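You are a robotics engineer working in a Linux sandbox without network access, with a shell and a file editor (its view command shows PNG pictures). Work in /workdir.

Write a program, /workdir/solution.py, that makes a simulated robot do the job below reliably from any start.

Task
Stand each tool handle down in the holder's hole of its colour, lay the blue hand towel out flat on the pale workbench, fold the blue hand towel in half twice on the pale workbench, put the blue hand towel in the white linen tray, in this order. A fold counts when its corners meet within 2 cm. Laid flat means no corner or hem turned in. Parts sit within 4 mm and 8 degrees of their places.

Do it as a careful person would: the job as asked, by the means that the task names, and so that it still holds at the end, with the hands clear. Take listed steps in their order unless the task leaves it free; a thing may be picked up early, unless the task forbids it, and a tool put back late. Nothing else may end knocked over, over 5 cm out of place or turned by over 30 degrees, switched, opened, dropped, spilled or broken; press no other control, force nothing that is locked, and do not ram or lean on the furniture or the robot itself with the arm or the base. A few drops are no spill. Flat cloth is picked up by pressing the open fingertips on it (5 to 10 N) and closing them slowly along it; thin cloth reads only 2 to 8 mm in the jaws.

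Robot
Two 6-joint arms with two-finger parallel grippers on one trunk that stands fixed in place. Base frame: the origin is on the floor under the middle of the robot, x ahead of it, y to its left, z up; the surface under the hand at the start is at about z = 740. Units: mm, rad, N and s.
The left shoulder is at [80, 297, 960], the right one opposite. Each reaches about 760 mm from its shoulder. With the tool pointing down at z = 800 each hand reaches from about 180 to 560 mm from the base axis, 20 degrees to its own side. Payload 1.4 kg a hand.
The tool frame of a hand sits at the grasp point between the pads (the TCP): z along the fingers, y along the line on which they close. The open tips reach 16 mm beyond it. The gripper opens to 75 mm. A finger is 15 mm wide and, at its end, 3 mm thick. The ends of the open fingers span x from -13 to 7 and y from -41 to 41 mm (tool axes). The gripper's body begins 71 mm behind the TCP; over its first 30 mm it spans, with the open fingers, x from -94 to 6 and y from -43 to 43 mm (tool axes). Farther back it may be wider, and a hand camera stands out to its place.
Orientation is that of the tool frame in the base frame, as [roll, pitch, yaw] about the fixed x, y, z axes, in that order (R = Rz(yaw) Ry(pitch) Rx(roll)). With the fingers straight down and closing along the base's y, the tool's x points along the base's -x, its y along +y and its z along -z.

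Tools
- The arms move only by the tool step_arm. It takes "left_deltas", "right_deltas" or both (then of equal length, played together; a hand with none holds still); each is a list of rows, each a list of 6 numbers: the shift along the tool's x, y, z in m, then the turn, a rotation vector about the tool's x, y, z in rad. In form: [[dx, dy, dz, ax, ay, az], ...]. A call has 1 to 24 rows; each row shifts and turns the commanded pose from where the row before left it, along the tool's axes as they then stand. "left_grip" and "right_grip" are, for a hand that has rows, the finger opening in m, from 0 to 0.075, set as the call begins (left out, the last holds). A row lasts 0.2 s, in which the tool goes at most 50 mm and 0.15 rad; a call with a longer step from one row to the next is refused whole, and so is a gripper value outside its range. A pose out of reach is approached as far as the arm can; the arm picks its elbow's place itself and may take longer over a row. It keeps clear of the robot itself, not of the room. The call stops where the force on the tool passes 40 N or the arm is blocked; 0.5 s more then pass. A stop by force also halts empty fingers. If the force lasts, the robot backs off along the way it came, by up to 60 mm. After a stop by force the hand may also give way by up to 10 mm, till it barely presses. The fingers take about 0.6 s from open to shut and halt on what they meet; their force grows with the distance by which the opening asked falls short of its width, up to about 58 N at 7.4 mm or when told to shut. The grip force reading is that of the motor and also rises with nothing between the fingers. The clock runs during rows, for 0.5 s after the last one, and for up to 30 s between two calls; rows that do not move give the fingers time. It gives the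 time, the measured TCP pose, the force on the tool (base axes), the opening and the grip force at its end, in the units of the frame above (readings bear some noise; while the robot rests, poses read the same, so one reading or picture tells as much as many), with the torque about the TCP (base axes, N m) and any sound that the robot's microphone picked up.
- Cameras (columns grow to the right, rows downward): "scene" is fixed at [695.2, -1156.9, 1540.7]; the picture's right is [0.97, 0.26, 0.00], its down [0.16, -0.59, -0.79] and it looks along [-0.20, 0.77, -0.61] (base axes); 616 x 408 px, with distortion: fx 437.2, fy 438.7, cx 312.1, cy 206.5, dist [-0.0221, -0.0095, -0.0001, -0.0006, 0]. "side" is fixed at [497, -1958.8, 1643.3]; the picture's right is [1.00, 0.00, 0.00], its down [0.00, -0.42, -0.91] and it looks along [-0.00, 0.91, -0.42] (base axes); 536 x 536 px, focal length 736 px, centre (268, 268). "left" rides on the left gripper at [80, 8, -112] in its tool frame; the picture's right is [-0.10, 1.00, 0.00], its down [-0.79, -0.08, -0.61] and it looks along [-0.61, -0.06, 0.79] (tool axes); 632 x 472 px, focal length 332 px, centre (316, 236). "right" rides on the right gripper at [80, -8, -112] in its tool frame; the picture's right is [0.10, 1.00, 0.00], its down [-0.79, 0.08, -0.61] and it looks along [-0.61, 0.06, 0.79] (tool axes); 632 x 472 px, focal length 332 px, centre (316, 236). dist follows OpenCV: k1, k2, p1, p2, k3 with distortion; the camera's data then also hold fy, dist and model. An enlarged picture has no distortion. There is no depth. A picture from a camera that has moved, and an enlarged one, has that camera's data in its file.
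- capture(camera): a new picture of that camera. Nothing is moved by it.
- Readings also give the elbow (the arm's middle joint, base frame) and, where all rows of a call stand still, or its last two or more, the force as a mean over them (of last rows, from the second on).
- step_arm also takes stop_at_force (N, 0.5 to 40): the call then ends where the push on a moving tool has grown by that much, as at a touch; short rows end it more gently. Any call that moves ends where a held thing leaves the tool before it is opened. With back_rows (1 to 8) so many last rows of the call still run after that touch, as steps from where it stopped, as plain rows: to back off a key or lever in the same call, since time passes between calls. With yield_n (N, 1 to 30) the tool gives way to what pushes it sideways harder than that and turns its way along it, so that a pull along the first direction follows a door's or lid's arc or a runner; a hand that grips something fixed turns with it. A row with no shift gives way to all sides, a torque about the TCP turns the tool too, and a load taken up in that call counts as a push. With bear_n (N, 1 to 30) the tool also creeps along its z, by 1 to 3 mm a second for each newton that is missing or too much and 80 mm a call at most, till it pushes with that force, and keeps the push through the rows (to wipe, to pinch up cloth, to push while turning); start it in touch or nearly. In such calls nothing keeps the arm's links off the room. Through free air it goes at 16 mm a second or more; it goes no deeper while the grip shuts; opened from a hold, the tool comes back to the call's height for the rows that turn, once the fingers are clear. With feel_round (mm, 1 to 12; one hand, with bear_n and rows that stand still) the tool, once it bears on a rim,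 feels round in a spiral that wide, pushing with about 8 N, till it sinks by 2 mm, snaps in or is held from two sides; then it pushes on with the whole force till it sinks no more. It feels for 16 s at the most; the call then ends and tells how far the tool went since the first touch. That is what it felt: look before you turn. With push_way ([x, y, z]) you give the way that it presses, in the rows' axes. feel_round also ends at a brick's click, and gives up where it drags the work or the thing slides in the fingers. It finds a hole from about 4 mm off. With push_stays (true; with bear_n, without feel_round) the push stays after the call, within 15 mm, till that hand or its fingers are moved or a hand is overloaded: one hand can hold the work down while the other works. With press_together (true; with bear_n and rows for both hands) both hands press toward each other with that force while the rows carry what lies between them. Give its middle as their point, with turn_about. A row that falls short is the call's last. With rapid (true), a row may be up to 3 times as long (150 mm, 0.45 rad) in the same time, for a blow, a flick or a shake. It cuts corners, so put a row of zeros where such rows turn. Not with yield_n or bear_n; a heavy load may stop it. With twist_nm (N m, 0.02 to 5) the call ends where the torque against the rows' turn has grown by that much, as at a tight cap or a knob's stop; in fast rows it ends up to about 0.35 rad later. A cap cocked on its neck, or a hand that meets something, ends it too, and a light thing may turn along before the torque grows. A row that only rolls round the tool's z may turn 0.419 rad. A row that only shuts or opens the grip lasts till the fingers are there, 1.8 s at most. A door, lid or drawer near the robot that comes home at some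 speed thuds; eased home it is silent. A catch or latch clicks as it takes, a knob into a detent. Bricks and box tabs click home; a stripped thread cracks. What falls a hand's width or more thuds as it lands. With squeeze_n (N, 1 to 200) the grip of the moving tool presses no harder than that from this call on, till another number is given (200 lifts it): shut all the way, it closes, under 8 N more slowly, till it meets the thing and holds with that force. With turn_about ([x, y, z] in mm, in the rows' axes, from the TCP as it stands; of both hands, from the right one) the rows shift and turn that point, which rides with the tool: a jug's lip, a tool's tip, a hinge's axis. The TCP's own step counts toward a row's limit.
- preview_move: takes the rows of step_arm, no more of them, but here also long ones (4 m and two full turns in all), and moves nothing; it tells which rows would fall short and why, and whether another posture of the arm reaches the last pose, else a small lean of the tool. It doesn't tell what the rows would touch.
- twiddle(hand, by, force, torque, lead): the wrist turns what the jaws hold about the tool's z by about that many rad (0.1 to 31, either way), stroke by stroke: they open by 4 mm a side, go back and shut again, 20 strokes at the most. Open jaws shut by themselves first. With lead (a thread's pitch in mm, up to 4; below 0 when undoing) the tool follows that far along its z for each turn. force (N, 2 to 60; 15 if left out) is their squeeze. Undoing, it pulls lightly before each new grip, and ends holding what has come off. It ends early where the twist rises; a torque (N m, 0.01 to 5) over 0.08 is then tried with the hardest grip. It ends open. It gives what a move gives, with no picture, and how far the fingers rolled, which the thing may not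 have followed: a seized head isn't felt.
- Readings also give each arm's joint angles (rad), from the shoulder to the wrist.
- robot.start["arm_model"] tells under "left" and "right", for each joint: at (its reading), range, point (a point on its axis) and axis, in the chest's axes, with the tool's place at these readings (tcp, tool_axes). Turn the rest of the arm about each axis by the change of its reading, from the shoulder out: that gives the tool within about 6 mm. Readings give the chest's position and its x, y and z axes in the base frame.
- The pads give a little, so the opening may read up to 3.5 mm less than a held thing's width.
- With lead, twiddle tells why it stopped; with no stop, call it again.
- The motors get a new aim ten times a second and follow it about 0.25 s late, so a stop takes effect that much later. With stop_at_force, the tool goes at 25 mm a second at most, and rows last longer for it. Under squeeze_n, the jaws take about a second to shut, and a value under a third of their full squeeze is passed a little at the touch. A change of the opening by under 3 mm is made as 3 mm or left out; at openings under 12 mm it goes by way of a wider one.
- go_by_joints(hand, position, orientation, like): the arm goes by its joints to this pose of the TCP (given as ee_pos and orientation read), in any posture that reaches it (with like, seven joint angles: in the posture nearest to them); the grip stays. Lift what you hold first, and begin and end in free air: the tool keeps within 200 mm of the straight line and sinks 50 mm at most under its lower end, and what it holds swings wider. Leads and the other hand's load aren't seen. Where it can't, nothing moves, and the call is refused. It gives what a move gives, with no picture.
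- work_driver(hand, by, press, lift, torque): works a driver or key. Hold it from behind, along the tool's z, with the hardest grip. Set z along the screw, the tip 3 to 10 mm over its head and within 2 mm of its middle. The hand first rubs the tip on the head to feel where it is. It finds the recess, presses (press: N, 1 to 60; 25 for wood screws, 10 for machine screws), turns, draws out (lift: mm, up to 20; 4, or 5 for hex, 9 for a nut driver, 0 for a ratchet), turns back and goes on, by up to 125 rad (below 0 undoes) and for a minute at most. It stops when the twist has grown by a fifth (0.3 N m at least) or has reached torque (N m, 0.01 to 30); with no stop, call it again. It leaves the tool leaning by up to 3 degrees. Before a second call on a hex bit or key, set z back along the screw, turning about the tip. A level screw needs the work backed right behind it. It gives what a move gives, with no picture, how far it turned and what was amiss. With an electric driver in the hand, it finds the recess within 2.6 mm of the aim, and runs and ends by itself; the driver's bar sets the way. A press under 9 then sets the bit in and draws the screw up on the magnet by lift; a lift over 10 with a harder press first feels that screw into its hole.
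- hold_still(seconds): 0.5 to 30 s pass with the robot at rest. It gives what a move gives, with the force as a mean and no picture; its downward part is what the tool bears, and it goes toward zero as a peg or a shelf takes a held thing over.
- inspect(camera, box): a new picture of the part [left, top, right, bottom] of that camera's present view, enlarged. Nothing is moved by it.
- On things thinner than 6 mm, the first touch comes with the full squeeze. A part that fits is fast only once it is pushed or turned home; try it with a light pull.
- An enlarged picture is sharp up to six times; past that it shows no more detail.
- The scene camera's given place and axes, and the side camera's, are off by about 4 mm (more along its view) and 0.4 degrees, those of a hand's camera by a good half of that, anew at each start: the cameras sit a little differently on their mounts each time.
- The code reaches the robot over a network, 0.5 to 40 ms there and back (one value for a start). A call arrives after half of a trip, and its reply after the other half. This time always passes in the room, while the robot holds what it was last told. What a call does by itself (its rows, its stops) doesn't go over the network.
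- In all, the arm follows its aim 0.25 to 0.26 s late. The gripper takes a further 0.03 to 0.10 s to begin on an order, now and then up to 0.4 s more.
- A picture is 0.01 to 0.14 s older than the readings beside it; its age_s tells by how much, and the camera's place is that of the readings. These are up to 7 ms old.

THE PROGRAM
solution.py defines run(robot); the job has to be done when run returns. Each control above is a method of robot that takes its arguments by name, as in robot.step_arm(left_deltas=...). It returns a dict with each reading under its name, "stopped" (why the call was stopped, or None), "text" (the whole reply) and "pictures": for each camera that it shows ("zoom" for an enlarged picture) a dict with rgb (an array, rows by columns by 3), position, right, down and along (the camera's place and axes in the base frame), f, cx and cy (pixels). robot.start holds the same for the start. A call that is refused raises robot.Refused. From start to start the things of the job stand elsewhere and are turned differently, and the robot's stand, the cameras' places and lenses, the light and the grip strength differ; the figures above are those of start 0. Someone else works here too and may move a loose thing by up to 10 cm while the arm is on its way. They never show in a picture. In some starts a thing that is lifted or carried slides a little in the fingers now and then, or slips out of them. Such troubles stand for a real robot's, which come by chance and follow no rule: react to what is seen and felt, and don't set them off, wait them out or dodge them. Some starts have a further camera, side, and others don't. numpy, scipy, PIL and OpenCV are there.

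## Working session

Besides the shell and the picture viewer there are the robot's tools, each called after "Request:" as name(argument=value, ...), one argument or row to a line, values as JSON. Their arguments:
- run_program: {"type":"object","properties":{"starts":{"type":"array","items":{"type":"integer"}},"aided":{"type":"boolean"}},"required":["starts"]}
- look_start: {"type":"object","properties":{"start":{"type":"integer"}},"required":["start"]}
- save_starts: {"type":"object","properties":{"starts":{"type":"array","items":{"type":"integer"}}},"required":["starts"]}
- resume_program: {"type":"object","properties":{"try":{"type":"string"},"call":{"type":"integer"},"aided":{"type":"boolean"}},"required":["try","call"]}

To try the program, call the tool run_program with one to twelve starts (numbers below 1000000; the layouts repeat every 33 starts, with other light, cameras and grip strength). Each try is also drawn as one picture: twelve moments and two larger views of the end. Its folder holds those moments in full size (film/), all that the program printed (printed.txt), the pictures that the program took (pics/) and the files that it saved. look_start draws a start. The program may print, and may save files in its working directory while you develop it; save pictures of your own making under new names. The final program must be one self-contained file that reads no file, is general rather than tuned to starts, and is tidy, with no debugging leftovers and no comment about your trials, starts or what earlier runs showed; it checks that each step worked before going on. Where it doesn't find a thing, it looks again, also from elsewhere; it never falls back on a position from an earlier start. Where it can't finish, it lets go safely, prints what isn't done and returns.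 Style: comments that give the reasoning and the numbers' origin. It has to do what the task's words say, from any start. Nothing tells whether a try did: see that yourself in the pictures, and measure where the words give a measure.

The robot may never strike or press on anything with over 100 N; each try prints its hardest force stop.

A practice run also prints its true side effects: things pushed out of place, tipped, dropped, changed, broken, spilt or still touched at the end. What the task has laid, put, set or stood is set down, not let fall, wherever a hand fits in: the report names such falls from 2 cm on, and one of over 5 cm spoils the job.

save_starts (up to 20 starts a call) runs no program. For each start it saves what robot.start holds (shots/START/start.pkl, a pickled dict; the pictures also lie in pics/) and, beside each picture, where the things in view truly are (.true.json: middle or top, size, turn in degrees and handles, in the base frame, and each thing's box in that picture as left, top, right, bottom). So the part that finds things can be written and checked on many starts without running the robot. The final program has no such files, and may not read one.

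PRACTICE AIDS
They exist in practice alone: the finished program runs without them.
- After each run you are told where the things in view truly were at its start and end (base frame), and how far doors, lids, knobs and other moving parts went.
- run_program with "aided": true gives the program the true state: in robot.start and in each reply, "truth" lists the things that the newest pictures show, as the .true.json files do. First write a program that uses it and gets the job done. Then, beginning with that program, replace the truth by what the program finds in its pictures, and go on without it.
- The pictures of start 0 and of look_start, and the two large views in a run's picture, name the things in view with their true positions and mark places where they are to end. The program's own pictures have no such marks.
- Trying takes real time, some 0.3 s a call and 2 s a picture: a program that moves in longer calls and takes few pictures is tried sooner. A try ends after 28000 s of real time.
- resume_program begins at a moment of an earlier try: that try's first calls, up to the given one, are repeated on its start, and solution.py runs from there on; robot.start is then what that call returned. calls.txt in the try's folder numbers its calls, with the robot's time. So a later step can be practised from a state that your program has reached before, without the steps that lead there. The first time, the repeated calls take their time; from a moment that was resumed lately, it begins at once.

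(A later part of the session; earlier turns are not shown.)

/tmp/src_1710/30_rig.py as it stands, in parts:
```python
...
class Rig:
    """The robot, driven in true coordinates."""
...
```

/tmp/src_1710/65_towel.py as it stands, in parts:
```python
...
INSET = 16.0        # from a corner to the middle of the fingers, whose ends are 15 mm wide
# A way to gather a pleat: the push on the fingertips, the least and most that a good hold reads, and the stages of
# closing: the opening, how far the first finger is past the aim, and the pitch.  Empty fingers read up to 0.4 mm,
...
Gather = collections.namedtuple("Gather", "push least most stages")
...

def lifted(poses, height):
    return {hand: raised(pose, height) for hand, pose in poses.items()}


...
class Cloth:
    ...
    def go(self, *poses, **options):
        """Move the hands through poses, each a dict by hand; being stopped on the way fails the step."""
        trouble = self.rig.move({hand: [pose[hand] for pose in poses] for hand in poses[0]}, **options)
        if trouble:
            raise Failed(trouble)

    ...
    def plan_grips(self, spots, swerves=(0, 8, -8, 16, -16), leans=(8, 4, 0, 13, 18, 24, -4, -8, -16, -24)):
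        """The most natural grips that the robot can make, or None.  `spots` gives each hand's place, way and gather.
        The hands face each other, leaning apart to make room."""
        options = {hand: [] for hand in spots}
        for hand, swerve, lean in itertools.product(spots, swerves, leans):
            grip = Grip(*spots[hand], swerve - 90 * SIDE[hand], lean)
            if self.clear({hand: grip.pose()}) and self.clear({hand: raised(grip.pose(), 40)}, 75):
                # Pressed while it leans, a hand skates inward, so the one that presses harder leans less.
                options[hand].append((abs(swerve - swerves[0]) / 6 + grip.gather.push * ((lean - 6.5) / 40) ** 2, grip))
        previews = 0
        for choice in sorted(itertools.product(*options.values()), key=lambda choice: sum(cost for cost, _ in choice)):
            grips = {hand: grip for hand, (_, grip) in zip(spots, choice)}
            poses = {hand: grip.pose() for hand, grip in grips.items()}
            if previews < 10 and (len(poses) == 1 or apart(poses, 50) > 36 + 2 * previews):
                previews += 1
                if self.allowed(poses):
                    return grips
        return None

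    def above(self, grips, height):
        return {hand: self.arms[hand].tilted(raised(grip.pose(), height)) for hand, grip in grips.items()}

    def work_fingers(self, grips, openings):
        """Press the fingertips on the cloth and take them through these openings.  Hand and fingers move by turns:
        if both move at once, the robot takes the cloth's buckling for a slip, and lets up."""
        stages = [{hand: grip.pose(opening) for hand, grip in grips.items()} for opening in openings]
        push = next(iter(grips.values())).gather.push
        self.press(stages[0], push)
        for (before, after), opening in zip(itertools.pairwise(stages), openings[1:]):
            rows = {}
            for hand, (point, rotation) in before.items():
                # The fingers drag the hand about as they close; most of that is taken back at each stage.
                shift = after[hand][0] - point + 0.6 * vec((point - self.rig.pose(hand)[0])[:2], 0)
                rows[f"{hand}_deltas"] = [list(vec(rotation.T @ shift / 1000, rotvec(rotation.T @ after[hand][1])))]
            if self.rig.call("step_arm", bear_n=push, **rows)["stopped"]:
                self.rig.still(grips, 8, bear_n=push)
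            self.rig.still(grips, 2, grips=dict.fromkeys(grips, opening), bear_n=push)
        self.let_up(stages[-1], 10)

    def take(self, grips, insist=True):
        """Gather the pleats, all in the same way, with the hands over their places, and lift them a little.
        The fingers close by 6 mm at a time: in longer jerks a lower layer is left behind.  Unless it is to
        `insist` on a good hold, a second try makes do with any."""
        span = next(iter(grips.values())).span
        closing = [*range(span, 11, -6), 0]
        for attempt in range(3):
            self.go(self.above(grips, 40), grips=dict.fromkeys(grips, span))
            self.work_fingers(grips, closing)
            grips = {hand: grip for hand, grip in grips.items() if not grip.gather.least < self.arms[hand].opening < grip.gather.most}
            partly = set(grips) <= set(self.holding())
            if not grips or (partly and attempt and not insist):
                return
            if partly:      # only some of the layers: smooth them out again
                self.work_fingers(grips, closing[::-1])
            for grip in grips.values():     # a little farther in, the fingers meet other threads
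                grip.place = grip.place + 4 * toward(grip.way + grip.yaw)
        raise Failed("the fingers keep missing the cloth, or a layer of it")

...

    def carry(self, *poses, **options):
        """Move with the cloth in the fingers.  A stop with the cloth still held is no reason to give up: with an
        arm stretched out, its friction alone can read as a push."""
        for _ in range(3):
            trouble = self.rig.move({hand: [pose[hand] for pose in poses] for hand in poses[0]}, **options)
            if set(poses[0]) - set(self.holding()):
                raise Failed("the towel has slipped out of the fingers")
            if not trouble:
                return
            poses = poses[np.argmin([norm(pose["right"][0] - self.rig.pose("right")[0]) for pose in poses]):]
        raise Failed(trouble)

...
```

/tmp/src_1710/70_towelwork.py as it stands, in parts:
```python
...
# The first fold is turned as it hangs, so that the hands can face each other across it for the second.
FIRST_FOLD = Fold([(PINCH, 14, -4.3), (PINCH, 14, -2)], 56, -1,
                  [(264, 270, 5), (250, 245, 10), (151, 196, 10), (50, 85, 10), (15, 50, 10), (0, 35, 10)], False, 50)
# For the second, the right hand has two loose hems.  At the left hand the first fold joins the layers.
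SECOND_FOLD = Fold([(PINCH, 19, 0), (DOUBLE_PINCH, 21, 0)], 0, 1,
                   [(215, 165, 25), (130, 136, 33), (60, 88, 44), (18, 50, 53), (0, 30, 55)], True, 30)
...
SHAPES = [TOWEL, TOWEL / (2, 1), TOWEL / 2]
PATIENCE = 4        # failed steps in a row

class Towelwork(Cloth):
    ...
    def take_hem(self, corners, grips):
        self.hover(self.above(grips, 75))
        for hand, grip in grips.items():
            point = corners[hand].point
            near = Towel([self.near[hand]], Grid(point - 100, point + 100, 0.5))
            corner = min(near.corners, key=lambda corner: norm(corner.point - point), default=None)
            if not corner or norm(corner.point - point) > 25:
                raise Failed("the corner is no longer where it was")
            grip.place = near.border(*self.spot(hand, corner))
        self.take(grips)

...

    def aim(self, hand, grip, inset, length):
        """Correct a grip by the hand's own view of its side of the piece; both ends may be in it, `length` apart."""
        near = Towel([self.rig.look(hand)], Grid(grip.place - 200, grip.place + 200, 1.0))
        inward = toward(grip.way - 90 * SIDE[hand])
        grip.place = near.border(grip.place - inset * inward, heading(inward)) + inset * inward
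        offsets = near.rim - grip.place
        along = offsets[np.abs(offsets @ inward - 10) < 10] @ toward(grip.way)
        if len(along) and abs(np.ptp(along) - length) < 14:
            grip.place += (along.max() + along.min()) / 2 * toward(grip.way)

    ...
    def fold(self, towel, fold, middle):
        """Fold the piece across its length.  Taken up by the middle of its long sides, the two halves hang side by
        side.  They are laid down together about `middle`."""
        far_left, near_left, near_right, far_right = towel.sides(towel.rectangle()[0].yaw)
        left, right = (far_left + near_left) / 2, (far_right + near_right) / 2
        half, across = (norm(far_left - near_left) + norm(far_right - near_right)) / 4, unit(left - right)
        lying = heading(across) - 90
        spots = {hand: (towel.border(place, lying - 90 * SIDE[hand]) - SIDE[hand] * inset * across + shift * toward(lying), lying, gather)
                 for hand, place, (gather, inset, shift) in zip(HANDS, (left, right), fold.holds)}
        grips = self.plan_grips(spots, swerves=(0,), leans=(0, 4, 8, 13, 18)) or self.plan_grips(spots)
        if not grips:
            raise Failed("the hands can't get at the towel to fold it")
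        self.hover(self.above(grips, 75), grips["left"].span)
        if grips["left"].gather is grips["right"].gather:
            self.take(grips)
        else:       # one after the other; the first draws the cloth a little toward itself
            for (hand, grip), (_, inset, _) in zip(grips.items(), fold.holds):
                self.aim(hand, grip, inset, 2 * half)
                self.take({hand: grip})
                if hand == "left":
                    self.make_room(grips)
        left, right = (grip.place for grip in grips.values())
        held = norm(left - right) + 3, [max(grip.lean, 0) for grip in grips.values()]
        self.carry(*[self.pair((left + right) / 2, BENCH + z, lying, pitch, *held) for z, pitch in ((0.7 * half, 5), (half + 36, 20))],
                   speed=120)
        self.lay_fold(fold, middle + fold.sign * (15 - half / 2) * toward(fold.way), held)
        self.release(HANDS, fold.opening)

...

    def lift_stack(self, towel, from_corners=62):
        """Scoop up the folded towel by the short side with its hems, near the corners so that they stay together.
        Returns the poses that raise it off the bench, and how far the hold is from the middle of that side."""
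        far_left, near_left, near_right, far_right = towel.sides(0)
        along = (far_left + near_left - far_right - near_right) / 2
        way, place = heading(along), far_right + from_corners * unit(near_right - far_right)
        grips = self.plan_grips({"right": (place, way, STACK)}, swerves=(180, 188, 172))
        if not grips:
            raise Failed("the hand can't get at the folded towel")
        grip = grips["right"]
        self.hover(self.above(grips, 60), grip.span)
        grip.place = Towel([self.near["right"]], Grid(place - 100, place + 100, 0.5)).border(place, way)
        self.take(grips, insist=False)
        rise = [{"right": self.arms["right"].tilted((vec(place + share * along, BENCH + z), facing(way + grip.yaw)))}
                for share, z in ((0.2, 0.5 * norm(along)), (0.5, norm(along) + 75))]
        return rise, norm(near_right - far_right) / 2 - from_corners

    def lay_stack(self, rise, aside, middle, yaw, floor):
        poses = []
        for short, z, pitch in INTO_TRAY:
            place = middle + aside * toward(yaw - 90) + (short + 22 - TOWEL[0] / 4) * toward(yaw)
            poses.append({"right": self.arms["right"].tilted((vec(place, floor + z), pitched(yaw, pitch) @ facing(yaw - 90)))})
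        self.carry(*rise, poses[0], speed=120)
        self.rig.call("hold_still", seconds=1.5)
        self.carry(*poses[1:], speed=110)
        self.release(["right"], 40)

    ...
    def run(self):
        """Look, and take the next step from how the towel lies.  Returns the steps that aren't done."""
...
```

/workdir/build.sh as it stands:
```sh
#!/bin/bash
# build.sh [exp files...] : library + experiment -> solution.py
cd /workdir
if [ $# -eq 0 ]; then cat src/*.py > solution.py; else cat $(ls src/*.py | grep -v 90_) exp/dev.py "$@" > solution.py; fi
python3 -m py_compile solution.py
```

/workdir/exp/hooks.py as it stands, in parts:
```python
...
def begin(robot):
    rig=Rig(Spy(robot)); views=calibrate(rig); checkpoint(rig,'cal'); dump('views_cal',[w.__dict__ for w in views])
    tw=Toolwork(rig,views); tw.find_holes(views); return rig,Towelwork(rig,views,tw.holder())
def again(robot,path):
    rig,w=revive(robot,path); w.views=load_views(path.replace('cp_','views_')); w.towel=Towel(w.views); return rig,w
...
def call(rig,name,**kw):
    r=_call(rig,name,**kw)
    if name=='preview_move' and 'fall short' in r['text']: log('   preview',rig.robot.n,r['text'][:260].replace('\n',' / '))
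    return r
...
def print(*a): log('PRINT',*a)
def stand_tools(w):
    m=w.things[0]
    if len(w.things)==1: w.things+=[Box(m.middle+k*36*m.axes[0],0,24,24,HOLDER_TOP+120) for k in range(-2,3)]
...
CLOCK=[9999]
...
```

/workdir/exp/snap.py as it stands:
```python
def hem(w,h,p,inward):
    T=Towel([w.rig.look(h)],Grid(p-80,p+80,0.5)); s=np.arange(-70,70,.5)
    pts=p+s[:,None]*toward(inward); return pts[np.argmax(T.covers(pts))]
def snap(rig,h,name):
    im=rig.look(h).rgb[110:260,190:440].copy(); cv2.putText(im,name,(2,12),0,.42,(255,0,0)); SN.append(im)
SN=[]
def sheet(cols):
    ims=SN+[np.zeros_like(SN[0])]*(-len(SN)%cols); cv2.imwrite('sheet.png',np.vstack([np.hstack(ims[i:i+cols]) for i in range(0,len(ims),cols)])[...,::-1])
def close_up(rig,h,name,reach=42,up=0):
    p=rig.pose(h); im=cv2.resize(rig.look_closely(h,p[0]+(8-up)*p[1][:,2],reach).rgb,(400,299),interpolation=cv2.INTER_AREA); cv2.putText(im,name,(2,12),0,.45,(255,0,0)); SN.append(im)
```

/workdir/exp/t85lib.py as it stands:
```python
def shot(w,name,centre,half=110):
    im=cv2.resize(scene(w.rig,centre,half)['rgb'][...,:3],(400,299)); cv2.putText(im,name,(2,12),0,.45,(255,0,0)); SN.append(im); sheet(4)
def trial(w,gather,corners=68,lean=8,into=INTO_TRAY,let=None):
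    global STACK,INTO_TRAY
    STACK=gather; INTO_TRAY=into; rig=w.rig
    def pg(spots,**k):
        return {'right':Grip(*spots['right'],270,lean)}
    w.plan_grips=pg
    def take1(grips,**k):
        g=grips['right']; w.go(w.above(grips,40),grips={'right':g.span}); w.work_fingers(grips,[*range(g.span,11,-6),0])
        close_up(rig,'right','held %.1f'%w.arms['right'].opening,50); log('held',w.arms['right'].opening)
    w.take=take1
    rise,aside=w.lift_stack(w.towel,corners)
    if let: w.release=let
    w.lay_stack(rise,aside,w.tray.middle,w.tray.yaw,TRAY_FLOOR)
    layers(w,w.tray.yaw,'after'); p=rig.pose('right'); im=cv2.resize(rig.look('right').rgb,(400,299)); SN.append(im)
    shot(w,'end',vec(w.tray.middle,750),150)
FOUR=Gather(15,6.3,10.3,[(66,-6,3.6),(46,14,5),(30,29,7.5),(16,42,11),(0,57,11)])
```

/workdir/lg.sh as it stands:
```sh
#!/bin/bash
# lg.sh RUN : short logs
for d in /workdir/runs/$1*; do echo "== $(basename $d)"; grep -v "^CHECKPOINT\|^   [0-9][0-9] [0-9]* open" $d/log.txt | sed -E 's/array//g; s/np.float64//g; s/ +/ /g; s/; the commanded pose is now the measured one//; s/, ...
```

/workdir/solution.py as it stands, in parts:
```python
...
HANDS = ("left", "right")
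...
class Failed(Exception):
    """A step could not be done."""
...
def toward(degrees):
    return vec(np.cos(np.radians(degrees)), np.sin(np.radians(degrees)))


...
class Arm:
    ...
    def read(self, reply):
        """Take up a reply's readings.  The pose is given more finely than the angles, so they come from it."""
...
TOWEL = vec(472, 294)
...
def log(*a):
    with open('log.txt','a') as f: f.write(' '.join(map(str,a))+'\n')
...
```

Request:
resume_program(
  try="127_start496",
  call=227,
  aided=true,
)

```text
start 496: the program ran to its end; ended at 351 s after 44 calls; force stops 0; side effects: none; picture: runs/130_start496/film.png
truly, at the start (base frame, mm): clay tool holder middle [512.0, 290.0, 771.0], turned -90.0 degrees; red round brush middle [252.0, 295.0, 767.0], turned 135.0 degrees; blue flat brush middle [297.0, 296.0, 767.0], turned 135.0 degrees; green loop tool middle [342.0, 293.0, 767.0], turned 134.0 degrees; yellow ball tool middle [387.0, 295.0, 767.0], turned 139.0 degrees; black paddle tool middle [432.0, 294.0, 767.0], turned 137.0 degrees; blue hand towel middle [371.0, -108.0, 757.0], its own corners [[438.0, -85.0, 741.0], [466.0, -171.0, 789.0], [339.0, -223.0, 741.0], [176.0, -31.0, 734.0]], 35% lying open; pale workbench top [532.0, -100.0, 740.0], turned -90.0 degrees; kit tray top [396.0, -505.0, 744.0], turned -87.0 degrees; tool rest middle [342.0, 324.0, 757.0], turned -90.0 degrees; tool board middle [387.0, 290.0, 744.0], turned -90.0 degrees
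truly, at the end (base frame, mm): clay tool holder middle [512.0, 290.0, 771.0], turned -90.0 degrees; red round brush middle [252.0, 295.0, 767.0], turned 135.0 degrees; blue flat brush middle [297.0, 296.0, 767.0], turned 135.0 degrees; green loop tool middle [342.0, 293.0, 767.0], turned 134.0 degrees; yellow ball tool middle [387.0, 295.0, 767.0], turned 139.0 degrees; black paddle tool middle [432.0, 294.0, 767.0], turned 137.0 degrees; blue hand towel middle [364.0, -492.0, 750.0], its own corners [[265.0, -569.0, 745.0], [268.0, -574.0, 747.0], [265.0, -574.0, 747.0], [261.0, -562.0, 745.0]], 25% lying open; pale workbench top [532.0, -100.0, 740.0], turned -90.0 degrees; kit tray top [396.0, -505.0, 744.0], turned -87.0 degrees; white linen tray middle [396.0, -505.0, 755.0], turned -87.0 degrees; tool rest middle [342.0, 324.0, 757.0], turned -90.0 degrees; tool board middle [387.0, 290.0, 744.0], turned -90.0 degrees; teal t-shirt middle [734.0, -516.0, 770.0], its own corners (two of the hem, then the upper outer ends) [[813.0, -508.0, 741.0], [732.0, -476.0, 747.0], [717.0, -430.0, 741.0], [815.0, -584.0, 741.0]], the middle of its top edge [640.0, -528.0, 742.0], 17% lying open
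```

```bash
cd /workdir; ./lg.sh 130 200
```

```text
== 130_start496
begin 18:28:48 /workdir/runs/130_start496
 ! 241 ['stopped in row 2 (right hand): the held thing left the tool']
 ! 251 ['stopped in row 1 (right hand): the held thing left the tool']
 ! 253 ['stopped in row 1 (right hand): the held thing left the tool']
 fingers 60.5@15 54.3@15 48.2@18 41.7@10 36.1@14 29.7@15 24.9@16 16.5@0 10.6@1 10.6@13
held 10.6
 258 held along [-21. -17. -23. -24.] across [58. 64. 63. 61.] z [-20. -17. -13. -11.] spread 10
 261 hang along [ -2. -9. -16. -20.] across [49. 53. 54. 51.] z [-36. -21. -17. -17.] spread 26
 266 laid along [-24. -18. -22. -27.] across [42. 51. 53. 48.] z [-29. -20. -18. -13.] spread 17
 269 after along [-43. -39. -36. -39.] across [52. 60. 65. 65.] z [-106. -106. -104. -104.] spread 14
```

View /workdir/runs/130_start496/sheet.png

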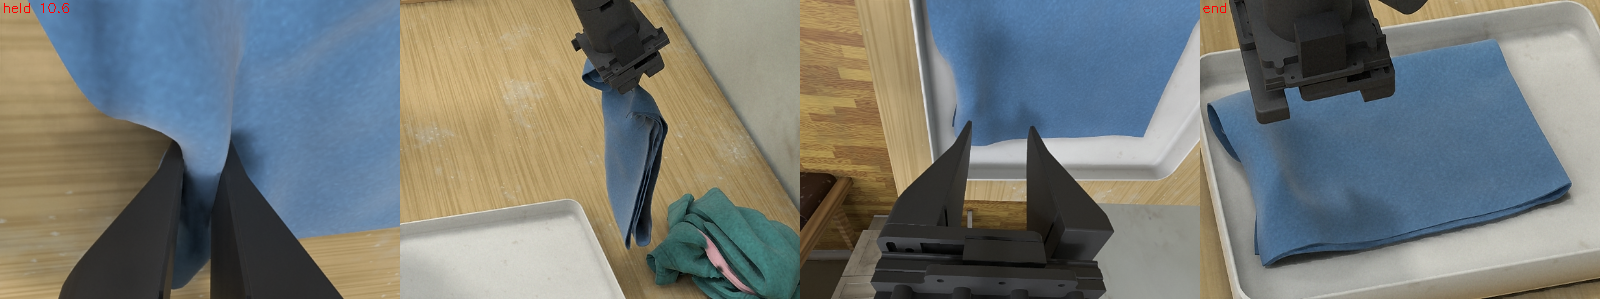

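```bash
cd /workdir; cat > exp/t85.py <<'E'
_still=Rig.still
def still(rig,hands,rows,grips=None,**o):
    if grips and 'bear_n' in o: o={}; rows=1
    return _still(rig,hands,rows,grips,**o)
Rig.still=still
def main(robot):
    rig,w=again(robot,'127_start496/cp_06')
    trial(w,Gather(15,6.3,10.3,[(o,p-6,q) for o,p,q in FOUR.stages]))
E
./build.sh exp/snap.py exp/hooks.py exp/t85lib.py exp/t85.py
```

```text
(no output)
```

Request:
resume_program(
  try="127_start496",
  call=227,
  aided=true,
)

```text
start 496: the program ran to its end; ended at 351 s after 42 calls; force stops 0; side effects: none; picture: runs/131_start496/film.png
truly, at the start (base frame, mm): clay tool holder middle [512.0, 290.0, 771.0], turned -90.0 degrees; red round brush middle [252.0, 295.0, 767.0], turned 135.0 degrees; blue flat brush middle [297.0, 296.0, 767.0], turned 135.0 degrees; green loop tool middle [342.0, 293.0, 767.0], turned 134.0 degrees; yellow ball tool middle [387.0, 295.0, 767.0], turned 139.0 degrees; black paddle tool middle [432.0, 294.0, 767.0], turned 137.0 degrees; blue hand towel middle [371.0, -108.0, 757.0], its own corners [[438.0, -85.0, 741.0], [466.0, -171.0, 789.0], [339.0, -223.0, 741.0], [176.0, -31.0, 734.0]], 35% lying open; pale workbench top [532.0, -100.0, 740.0], turned -90.0 degrees; kit tray top [396.0, -505.0, 744.0], turned -87.0 degrees; tool rest middle [342.0, 324.0, 757.0], turned -90.0 degrees; tool board middle [387.0, 290.0, 744.0], turned -90.0 degrees
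truly, at the end (base frame, mm): clay tool holder middle [512.0, 290.0, 771.0], turned -90.0 degrees; red round brush middle [252.0, 295.0, 767.0], turned 135.0 degrees; blue flat brush middle [297.0, 296.0, 767.0], turned 135.0 degrees; green loop tool middle [342.0, 293.0, 767.0], turned 134.0 degrees; yellow ball tool middle [387.0, 295.0, 767.0], turned 139.0 degrees; black paddle tool middle [432.0, 294.0, 767.0], turned 137.0 degrees; blue hand towel middle [371.0, -486.0, 749.0], its own corners [[275.0, -575.0, 745.0], [272.0, -576.0, 746.0], [268.0, -573.0, 746.0], [274.0, -565.0, 745.0]], 26% lying open; pale workbench top [532.0, -100.0, 740.0], turned -90.0 degrees; kit tray top [396.0, -505.0, 744.0], turned -87.0 degrees; white linen tray middle [396.0, -505.0, 755.0], turned -87.0 degrees; tool rest middle [342.0, 324.0, 757.0], turned -90.0 degrees; tool board middle [387.0, 290.0, 744.0], turned -90.0 degrees; teal t-shirt middle [734.0, -516.0, 770.0], its own corners (two of the hem, then the upper outer ends) [[813.0, -508.0, 741.0], [732.0, -476.0, 747.0], [717.0, -430.0, 741.0], [815.0, -584.0, 741.0]], the middle of its top edge [640.0, -528.0, 742.0], 17% lying open
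```

```bash
cd /workdir; ./lg.sh 131 200; tail -n 45 runs/131*/calls.txt | cut -c1-60 | tr '\n' ';' | cut -c1-1500
```

```text
== 131_start496
 ! 241 ['stopped in row 1 (right hand): the held thing left the tool']
 fingers 60.2@13 55.2@15 48.7@15 42.3@15 36.4@2 30.5@5 23.8@8 18.2@10 13.7@11 11.5@13
held 10.1
 256 held along [-31. -26. -20. -13.] across [44. 59. 59. 66.] z [-7. 4. 10. 19.] spread 39
 259 hang along [-14. -16. -18. -16.] across [47. 55. 53. 59.] z [-28. -21. -4. 3.] spread 34
 264 laid along [-25. -22. -16. -14.] across [43. 55. 56. 60.] z [-27. -23. -4. 1.] spread 35
 267 after along [-28. -27. -30. -34.] across [55. 65. 66. 62.] z [-108. -108. -107. -107.] spread 11
225 303.3 s step_arm;226 303.4 s capture;227 303.4 s capture;228 306.6 s step_arm;229 306.6 s capture;230 307.4 s step_arm;231 308.4 s step_arm;232 309.1 s step_arm;233 311.2 s step_arm;234 311.9 s step_arm;235 312.9 s step_arm;236 313.6 s step_arm;237 314.5 s step_arm;238 315.3 s step_arm;239 316.4 s step_arm;240 317.1 s step_arm;241 318.4 s step_arm;242 319.1 s step_arm;243 320.1 s step_arm;244 320.8 s step_arm;245 321.7 s step_arm;246 322.5 s step_arm;247 323.9 s step_arm;248 324.6 s step_arm;249 326.1 s step_arm;250 326.8 s step_arm;251 328.2 s step_arm;252 329.0 s step_arm;253 330.4 s step_arm;254 331.5 s step_arm;255 331.6 s inspect;256 331.6 s capture;257 337.0 s step_arm;258 340.3 s step_arm;259 340.3 s capture;260 340.3 s capture;261 340.4 s inspect;262 342.4 s hold_still;263 346.9 s step_arm;264 346.9 s capture;265 348.9 s step_arm;266 350.5 s step_arm;267 350.5 s capture;268 350.5 s capture;269 350.6 s inspect;
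```

```bash
cd /workdir; python3 - <<'E'
p='src/65_towel.py'; s=open(p).read()
a=s.index("# A way to gather a pleat"); b=s.index("\n\ndef lifted")
s=s[:a]+'''# A way to gather a pleat: the push on the fingertips, the hand's best lean, the least that a good hold reads, and the
# stages of closing: the opening, how far the first finger is past the aim, and the pitch.  Empty fingers read up to
# 0.4 mm, a pleat of one layer about 2, of two layers 3 to 5 and of four layers 6 to 12.
Gather = collections.namedtuple("Gather", "push lean least stages")
# A scoop takes up a hem with a pleat only 15 mm high, which falls open again; a higher one topples and tucks the
# hem in.  One finger starts on the bench beside the hem, the other on the cloth, and they meet half way.
SCOOP = Gather(8, 8, 1.1, [(37, -4, 2.5), (0, 14.5, 3.5)])
# The folded towel is 4 mm thick.  The pitch makes up for that, so the first finger pushes all four hems while the
# second holds them down 58 mm farther in.  That much cloth rises in one arch even where the hems lie staggered.
STACK = Gather(15, 8, 5.5, [(65, -6, 3.6), (46, 13, 5), (30, 28, 7.5), (16, 41, 11), (0, 56, 11)])
# In a pinch both fingers are on the cloth.  A second layer buckles with the first only under a firm push on the
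# fingertips' outer corners, and needs a higher pleat to reach between the pads.
PINCH = Gather(8, 8, 1.1, [(37, -18.5, 0), (0, 0, 0)])
DOUBLE_PINCH = Gather(22, 18, 2.7, [(43, -21.5, 0), (0, 0, 0)])
'''+s[b:]
s=s.replace('''                # Pressed while it leans, a hand skates inward, so the one that presses harder leans less.
                options[hand].append((abs(swerve - swerves[0]) / 6 + grip.gather.push * ((lean - 6.5) / 40) ** 2, grip))''',
'''                # The harder a hand presses, the more its lean matters.
                options[hand].append((abs(swerve - swerves[0]) / 6 + grip.gather.push * ((lean - grip.gather.lean) / 40) ** 2, grip))''')
s=s.replace('''            if self.rig.call("step_arm", bear_n=push, **rows)["stopped"]:
                self.rig.still(grips, 8, bear_n=push)
            self.rig.still(grips, 2, grips=dict.fromkeys(grips, opening), bear_n=push)
''','''            bear_again(self.rig.call("step_arm", bear_n=push, **rows))
            bear_again(self.rig.still(grips, 2, grips=dict.fromkeys(grips, opening), bear_n=push))
''')
s=s.replace('''        if both move at once, the robot takes the cloth's buckling for a slip, and lets up."""
        stages =''','''        the robot may take the cloth's buckling for a slip and let up, and then has to bear on it again."""
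        def bear_again(reply):
            if reply["stopped"]:
                self.rig.still(grips, 6, bear_n=push)

        stages =''')
a=s.index("    def take(self, grips, insist"); b=s.index("    def carry(")
s=s[:a]+'''    def take(self, grips):
        """Gather the pleats, all in the same way, with the hands over their places, and lift them a little.
        The fingers close by 6 mm at a time: in longer jerks a lower layer is left behind."""
        span = next(iter(grips.values())).span
        closing = [*range(span, 10, -6), 0]
        for _ in range(3):
            self.go(self.above(grips, 40), grips=dict.fromkeys(grips, span))
            self.work_fingers(grips, closing)
            grips = {hand: grip for hand, grip in grips.items() if self.arms[hand].opening < grip.gather.least}
            if not grips:
                return
            if set(grips) <= set(self.holding()):       # only some of the layers: smooth them out again
                self.work_fingers(grips, closing[::-1])
            for grip in grips.values():     # a little farther in, the fingers meet other threads
                grip.place = grip.place + 4 * toward(grip.way + grip.yaw)
        raise Failed("the fingers keep missing the cloth, or a layer of it")

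    def holding(self):
        return [hand for hand in HANDS if PINCH.least < self.arms[hand].opening < 16]

'''+s[b:]
open(p,'w').write(s)

p='src/70_towelwork.py'; s=open(p).read()
s=s.replace("[(PINCH, 14, -4.3), (PINCH, 14, -2)]","[(PINCH, 14, -6.2), (PINCH, 14, -1.5)]").replace("(DOUBLE_PINCH, 21, 0)]","(DOUBLE_PINCH, 21, 5)]")
s=s.replace("def aim(self, hand, grip, inset, length):","def aim(self, hand, grip, inset, shift, length):")
s=s.replace("grip.place += (along.max() + along.min()) / 2 * toward(grip.way)","grip.place += ((along.max() + along.min()) / 2 + shift) * toward(grip.way)")
s=s.replace("for (hand, grip), (_, inset, _) in zip(grips.items(), fold.holds):\n                self.aim(hand, grip, inset, 2 * half)","for (hand, grip), (_, inset, shift) in zip(grips.items(), fold.holds):\n                self.aim(hand, grip, inset, shift, 2 * half)")
s=s.replace("from_corners=62","from_corners=68").replace("self.take(grips, insist=False)","self.take(grips)").replace("(short + 22 - TOWEL[0] / 4)","(short + 40 - TOWEL[0] / 4)").replace("PATIENCE = 4","PATIENCE = 3")
open(p,'w').write(s)
E
python3 -c "
for s in (37,43,65): print([*range(s,10,-6),0])"
cat > exp/t50.py <<'E'
CLOCK[0]=400
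def main(robot):
    rig,w=begin(robot); stand_tools(w); log('edge',w.edge,'limit',w.limit,'tray',w.tray and (w.tray.middle,w.tray.yaw)); print('left over',w.run())
E
./build.sh exp/snap.py exp/hooks.py exp/t50.py; python3 /tmp/chk.py | cut -c1-140; grep -n "insist\|\.most" solution.py
```

```text
[37, 31, 25, 19, 13, 0]
[43, 37, 31, 25, 19, 13, 0]
[65, 59, 53, 47, 41, 35, 29, 23, 17, 11, 0]
127_start496 edge 182 limit 188 tray -382.0 m [414. -57.] [3, 3, 3, 3, 3, 3] [[13, 18], [13, 18], [13, 18]] [1, 1, 1, 1, 1]
127_start497 edge 171 limit 135 tray -311.0 m [414. -67.] [3, 3, 3, 3, 3, 3] [[13, 18], [13, 18], [13, 18]] [1, 1, 1, 1, 1]
127_start499 edge 176 limit 187 tray -351.0 m [414. -58.] [3, 3, 3, 3, 3, 3] [[13, 18], [13, 18], [13, 18]] [1, 1, 1, 1, 1]
127_start502 edge 183 limit 237 tray -233.0 m [414.  -8.] [3, 3, 3, 3, 3, 3] [[13, 18], [13, 18], [13, 18]] [1, 1, 1, 1, 1]
128_start504 edge 228 limit 135 tray -355.0 m [426. -67.] [3, 3, 3, 3, 3, 3] [[13, 18], [13, 18], None] [1, 1, 1, 1, 1]
128_start505 edge 172 limit 181 tray -398.0 m [414. -64.] [3, 3, 3, 3, 3, 3] [[13, 18], [13, 18], [13, 18]] [1, 1, 1, 1, 1]
128_start508 edge 172 limit 188 tray -252.0 m [414. -30.] [3, 3, 3, 3, 3, 3] [[13, 18], [13, 18], [13, 18]] [1, 1, 1, 1, 1]
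128_start531 edge 178 limit 177 tray -270.0 m [414. -48.] [3, 3, 3, 3, 3, 3] [[13, 18], [13, 18], [13, 18]] [1, 1, 1, 1, 1]
128_start534 edge 186 limit 184 tray -399.0 m [414. -61.] [3, 3, 3, 3, 3, 3] [[13, 18], [13, 18], [13, 18]] [1, 1, 1, 1, 1]
```

Request:
run_program(
  starts=[633,644,653,655,662],
  aided=true,
)

```text
start 633: the program ran to its end; ended at 360 s after 278 calls; force stops 0; side effects: none; picture: runs/132_start633/film.png
truly, at the start (base frame, mm): clay tool holder middle [512.0, 290.0, 771.0], turned -90.0 degrees; red round brush middle [252.0, 295.0, 767.0], turned 135.0 degrees; blue flat brush middle [297.0, 296.0, 767.0], turned 135.0 degrees; green loop tool middle [342.0, 293.0, 767.0], turned 134.0 degrees; yellow ball tool middle [387.0, 295.0, 767.0], turned 139.0 degrees; black paddle tool middle [432.0, 294.0, 767.0], turned 137.0 degrees; blue hand towel middle [371.0, -108.0, 757.0], its own corners [[438.0, -85.0, 741.0], [466.0, -171.0, 789.0], [339.0, -222.0, 741.0], [176.0, -31.0, 734.0]], 35% lying open; pale workbench top [532.0, -100.0, 740.0], turned -90.0 degrees; kit tray top [437.0, -537.0, 744.0], turned -97.0 degrees; tool rest middle [342.0, 324.0, 757.0], turned -90.0 degrees; tool board middle [387.0, 290.0, 744.0], turned -90.0 degrees
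truly, at the end (base frame, mm): clay tool holder middle [512.0, 290.0, 771.0], turned -90.0 degrees; red round brush middle [252.0, 295.0, 767.0], turned 135.0 degrees; blue flat brush middle [297.0, 296.0, 767.0], turned 135.0 degrees; green loop tool middle [342.0, 293.0, 767.0], turned 134.0 degrees; yellow ball tool middle [387.0, 295.0, 767.0], turned 139.0 degrees; black paddle tool middle [432.0, 294.0, 767.0], turned 137.0 degrees; blue hand towel middle [437.0, -536.0, 749.0], its own corners [[327.0, -605.0, 745.0], [314.0, -592.0, 745.0], [321.0, -571.0, 745.0], [328.0, -594.0, 745.0]], 27% lying open; pale workbench top [532.0, -100.0, 740.0], turned -90.0 degrees; kit tray top [437.0, -537.0, 744.0], turned -97.0 degrees; tool rest middle [342.0, 324.0, 757.0], turned -90.0 degrees; tool board middle [387.0, 290.0, 744.0], turned -90.0 degrees; white linen tray middle [437.0, -537.0, 755.0], turned -97.0 degrees; teal t-shirt middle [737.0, -518.0, 770.0], its own corners (two of the hem, then the upper outer ends) [[806.0, -556.0, 741.0], [757.0, -484.0, 747.0], [771.0, -438.0, 741.0], [765.0, -619.0, 741.0]], the middle of its top edge [652.0, -475.0, 742.0], 18% lying open

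start 644: the program ran to its end; ended at 360 s after 279 calls; force stops 0; side effects: none; picture: runs/132_start644/film.png
truly, at the start (base frame, mm): clay tool holder middle [512.0, 290.0, 771.0], turned -90.0 degrees; red round brush middle [252.0, 295.0, 767.0], turned 135.0 degrees; blue flat brush middle [297.0, 296.0, 767.0], turned 135.0 degrees; green loop tool middle [342.0, 293.0, 767.0], turned 134.0 degrees; yellow ball tool middle [387.0, 295.0, 767.0], turned 139.0 degrees; black paddle tool middle [432.0, 294.0, 767.0], turned 137.0 degrees; blue hand towel middle [371.0, -108.0, 757.0], its own corners [[438.0, -85.0, 741.0], [466.0, -171.0, 789.0], [339.0, -223.0, 741.0], [176.0, -31.0, 734.0]], 35% lying open; pale workbench top [532.0, -100.0, 740.0], turned -90.0 degrees; kit tray top [396.0, -436.0, 744.0], turned -109.0 degrees; tool rest middle [342.0, 324.0, 757.0], turned -90.0 degrees; tool board middle [387.0, 290.0, 744.0], turned -90.0 degrees
truly, at the end (base frame, mm): clay tool holder middle [512.0, 290.0, 771.0], turned -90.0 degrees; red round brush middle [252.0, 295.0, 767.0], turned 135.0 degrees; blue flat brush middle [297.0, 296.0, 767.0], turned 135.0 degrees; green loop tool middle [342.0, 293.0, 767.0], turned 134.0 degrees; yellow ball tool middle [387.0, 295.0, 767.0], turned 139.0 degrees; black paddle tool middle [432.0, 294.0, 767.0], turned 137.0 degrees; blue hand towel middle [396.0, -426.0, 753.0], its own corners [[290.0, -473.0, 745.0], [288.0, -472.0, 747.0], [288.0, -461.0, 746.0], [290.0, -456.0, 745.0]], 24% lying open; pale workbench top [532.0, -100.0, 740.0], turned -90.0 degrees; kit tray top [396.0, -436.0, 744.0], turned -109.0 degrees; tool rest middle [342.0, 324.0, 757.0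], turned -90.0 degrees; tool board middle [387.0, 290.0, 744.0], turned -90.0 degrees; white linen tray middle [396.0, -436.0, 755.0], turned -109.0 degrees; teal t-shirt middle [733.0, -525.0, 770.0], its own corners (two of the hem, then the upper outer ends) [[685.0, -588.0, 741.0], [764.0, -551.0, 747.0], [807.0, -571.0, 741.0], [629.0, -537.0, 741.0]], the middle of its top edge [789.0, -448.0, 742.0], 18% lying open

start 653: the program ran to its end; ended at 401 s after 295 calls; force stops 0; side effects: kit towel is still touched; picture: runs/132_start653/film.png
truly, at the start (base frame, mm): clay tool holder middle [562.0, 240.0, 771.0], turned -90.0 degrees; red round brush middle [302.0, 245.0, 767.0], turned 135.0 degrees; blue flat brush middle [347.0, 246.0, 767.0], turned 135.0 degrees; green loop tool middle [392.0, 243.0, 767.0], turned 134.0 degrees; yellow ball tool middle [437.0, 245.0, 767.0], turned 139.0 degrees; black paddle tool middle [482.0, 244.0, 767.0], turned 137.0 degrees; blue hand towel middle [421.0, -158.0, 757.0], its own corners [[488.0, -135.0, 741.0], [516.0, -221.0, 789.0], [389.0, -272.0, 741.0], [226.0, -81.0, 734.0]], 35% lying open; pale workbench top [582.0, -150.0, 740.0], turned -90.0 degrees; kit tray top [413.0, -515.0, 744.0], turned -92.0 degrees; tool rest middle [392.0, 274.0, 757.0], turned -90.0 degrees; tool board middle [437.0, 240.0, 744.0], turned -90.0 degrees
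truly, at the end (base frame, mm): clay tool holder middle [562.0, 240.0, 771.0], turned -90.0 degrees; red round brush middle [302.0, 245.0, 767.0], turned 135.0 degrees; blue flat brush middle [347.0, 246.0, 767.0], turned 135.0 degrees; green loop tool middle [392.0, 243.0, 767.0], turned 134.0 degrees; yellow ball tool middle [437.0, 245.0, 767.0], turned 139.0 degrees; black paddle tool middle [482.0, 244.0, 767.0], turned 137.0 degrees; blue hand towel middle [457.0, -72.0, 747.0], its own corners [[508.0, -175.0, 742.0], [520.0, -167.0, 745.0], [521.0, -161.0, 758.0], [503.0, -176.0, 741.0]], 24% lying open; pale workbench top [582.0, -150.0, 740.0], turned -90.0 degrees; kit tray top [413.0, -515.0, 744.0], turned -92.0 degrees; tool rest middle [392.0, 274.0, 757.0], turned -90.0 degrees; tool board middle [437.0, 240.0, 744.0], turned -90.0 degrees; white linen tray middle [413.0, -515.0, 755.0], turned -92.0 degrees

start 655: the program ran to its end; ended at 403 s after 309 calls; force stops 1, the hardest at 40 N; side effects: none; picture: runs/132_start655/film.png
truly, at the start (base frame, mm): clay tool holder middle [512.0, 340.0, 771.0], turned -90.0 degrees; red round brush middle [252.0, 345.0, 767.0], turned 135.0 degrees; blue flat brush middle [297.0, 346.0, 767.0], turned 135.0 degrees; green loop tool middle [342.0, 343.0, 767.0], turned 134.0 degrees; yellow ball tool middle [387.0, 345.0, 767.0], turned 139.0 degrees; black paddle tool middle [432.0, 344.0, 767.0], turned 137.0 degrees; blue hand towel middle [371.0, -58.0, 757.0], its own corners [[438.0, -35.0, 741.0], [466.0, -121.0, 789.0], [339.0, -173.0, 741.0], [176.0, 19.0, 734.0]], 35% lying open; pale workbench top [532.0, -50.0, 740.0], turned -90.0 degrees; kit tray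 top [429.0, -432.0, 744.0], turned -89.0 degrees; tool rest middle [342.0, 374.0, 757.0], turned -90.0 degrees; tool board middle [387.0, 340.0, 744.0], turned -90.0 degrees
truly, at the end (base frame, mm): clay tool holder middle [512.0, 340.0, 771.0], turned -90.0 degrees; red round brush middle [252.0, 345.0, 767.0], turned 135.0 degrees; blue flat brush middle [297.0, 346.0, 767.0], turned 135.0 degrees; green loop tool middle [342.0, 343.0, 767.0], turned 134.0 degrees; yellow ball tool middle [387.0, 345.0, 767.0], turned 139.0 degrees; black paddle tool middle [432.0, 344.0, 767.0], turned 137.0 degrees; blue hand towel middle [424.0, -419.0, 749.0], its own corners [[331.0, -509.0, 745.0], [326.0, -505.0, 745.0], [325.0, -487.0, 745.0], [330.0, -496.0, 745.0]], 27% lying open; pale workbench top [532.0, -50.0, 740.0], turned -90.0 degrees; kit tray top [429.0, -432.0, 744.0], turned -89.0 degrees; tool board middle [387.0, 340.0, 744.0], turned -90.0 degrees; tool rest middle [342.0, 374.0, 757.0], turned -90.0 degrees; white linen tray middle [429.0, -432.0, 755.0], turned -89.0 degrees

start 662: the program ran to its end; ended at 401 s after 314 calls; force stops 0; side effects: none; picture: runs/132_start662/film.png
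truly, at the start (base frame, mm): clay tool holder middle [512.0, 240.0, 771.0], turned -90.0 degrees; red round brush middle [252.0, 245.0, 767.0], turned 135.0 degrees; blue flat brush middle [297.0, 246.0, 767.0], turned 135.0 degrees; green loop tool middle [342.0, 243.0, 767.0], turned 134.0 degrees; yellow ball tool middle [387.0, 245.0, 767.0], turned 139.0 degrees; black paddle tool middle [432.0, 244.0, 767.0], turned 137.0 degrees; blue hand towel middle [371.0, -159.0, 757.0], its own corners [[438.0, -135.0, 741.0], [466.0, -221.0, 789.0], [339.0, -273.0, 741.0], [176.0, -81.0, 734.0]], 35% lying open; pale workbench top [532.0, -150.0, 740.0], turned -90.0 degrees; kit tray top [424.0, -437.0, 744.0], turned -96.0 degrees; tool rest middle [342.0, 274.0, 757.0], turned -90.0 degrees; tool board middle [387.0, 240.0, 744.0], turned -90.0 degrees
truly, at the end (base frame, mm): clay tool holder middle [512.0, 240.0, 771.0], turned -90.0 degrees; red round brush middle [252.0, 245.0, 767.0], turned 135.0 degrees; blue flat brush middle [297.0, 246.0, 767.0], turned 135.0 degrees; green loop tool middle [342.0, 243.0, 767.0], turned 134.0 degrees; yellow ball tool middle [387.0, 245.0, 767.0], turned 139.0 degrees; black paddle tool middle [432.0, 244.0, 767.0], turned 137.0 degrees; blue hand towel middle [454.0, -95.0, 746.0], its own corners [[484.0, -220.0, 743.0], [554.0, -190.0, 741.0], [511.0, -214.0, 752.0], [494.0, -217.0, 750.0]], 29% lying open; pale workbench top [532.0, -150.0, 740.0], turned -90.0 degrees; kit tray top [424.0, -437.0, 744.0], turned -96.0 degrees; tool rest middle [342.0, 274.0, 757.0], turned -90.0 degrees; tool board middle [387.0, 240.0, 744.0], turned -90.0 degrees; white linen tray middle [424.0, -437.0, 755.0], turned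 -96.0 degrees; shirt board middle [641.0, -450.0, 504.0], turned -90.0 degrees
```

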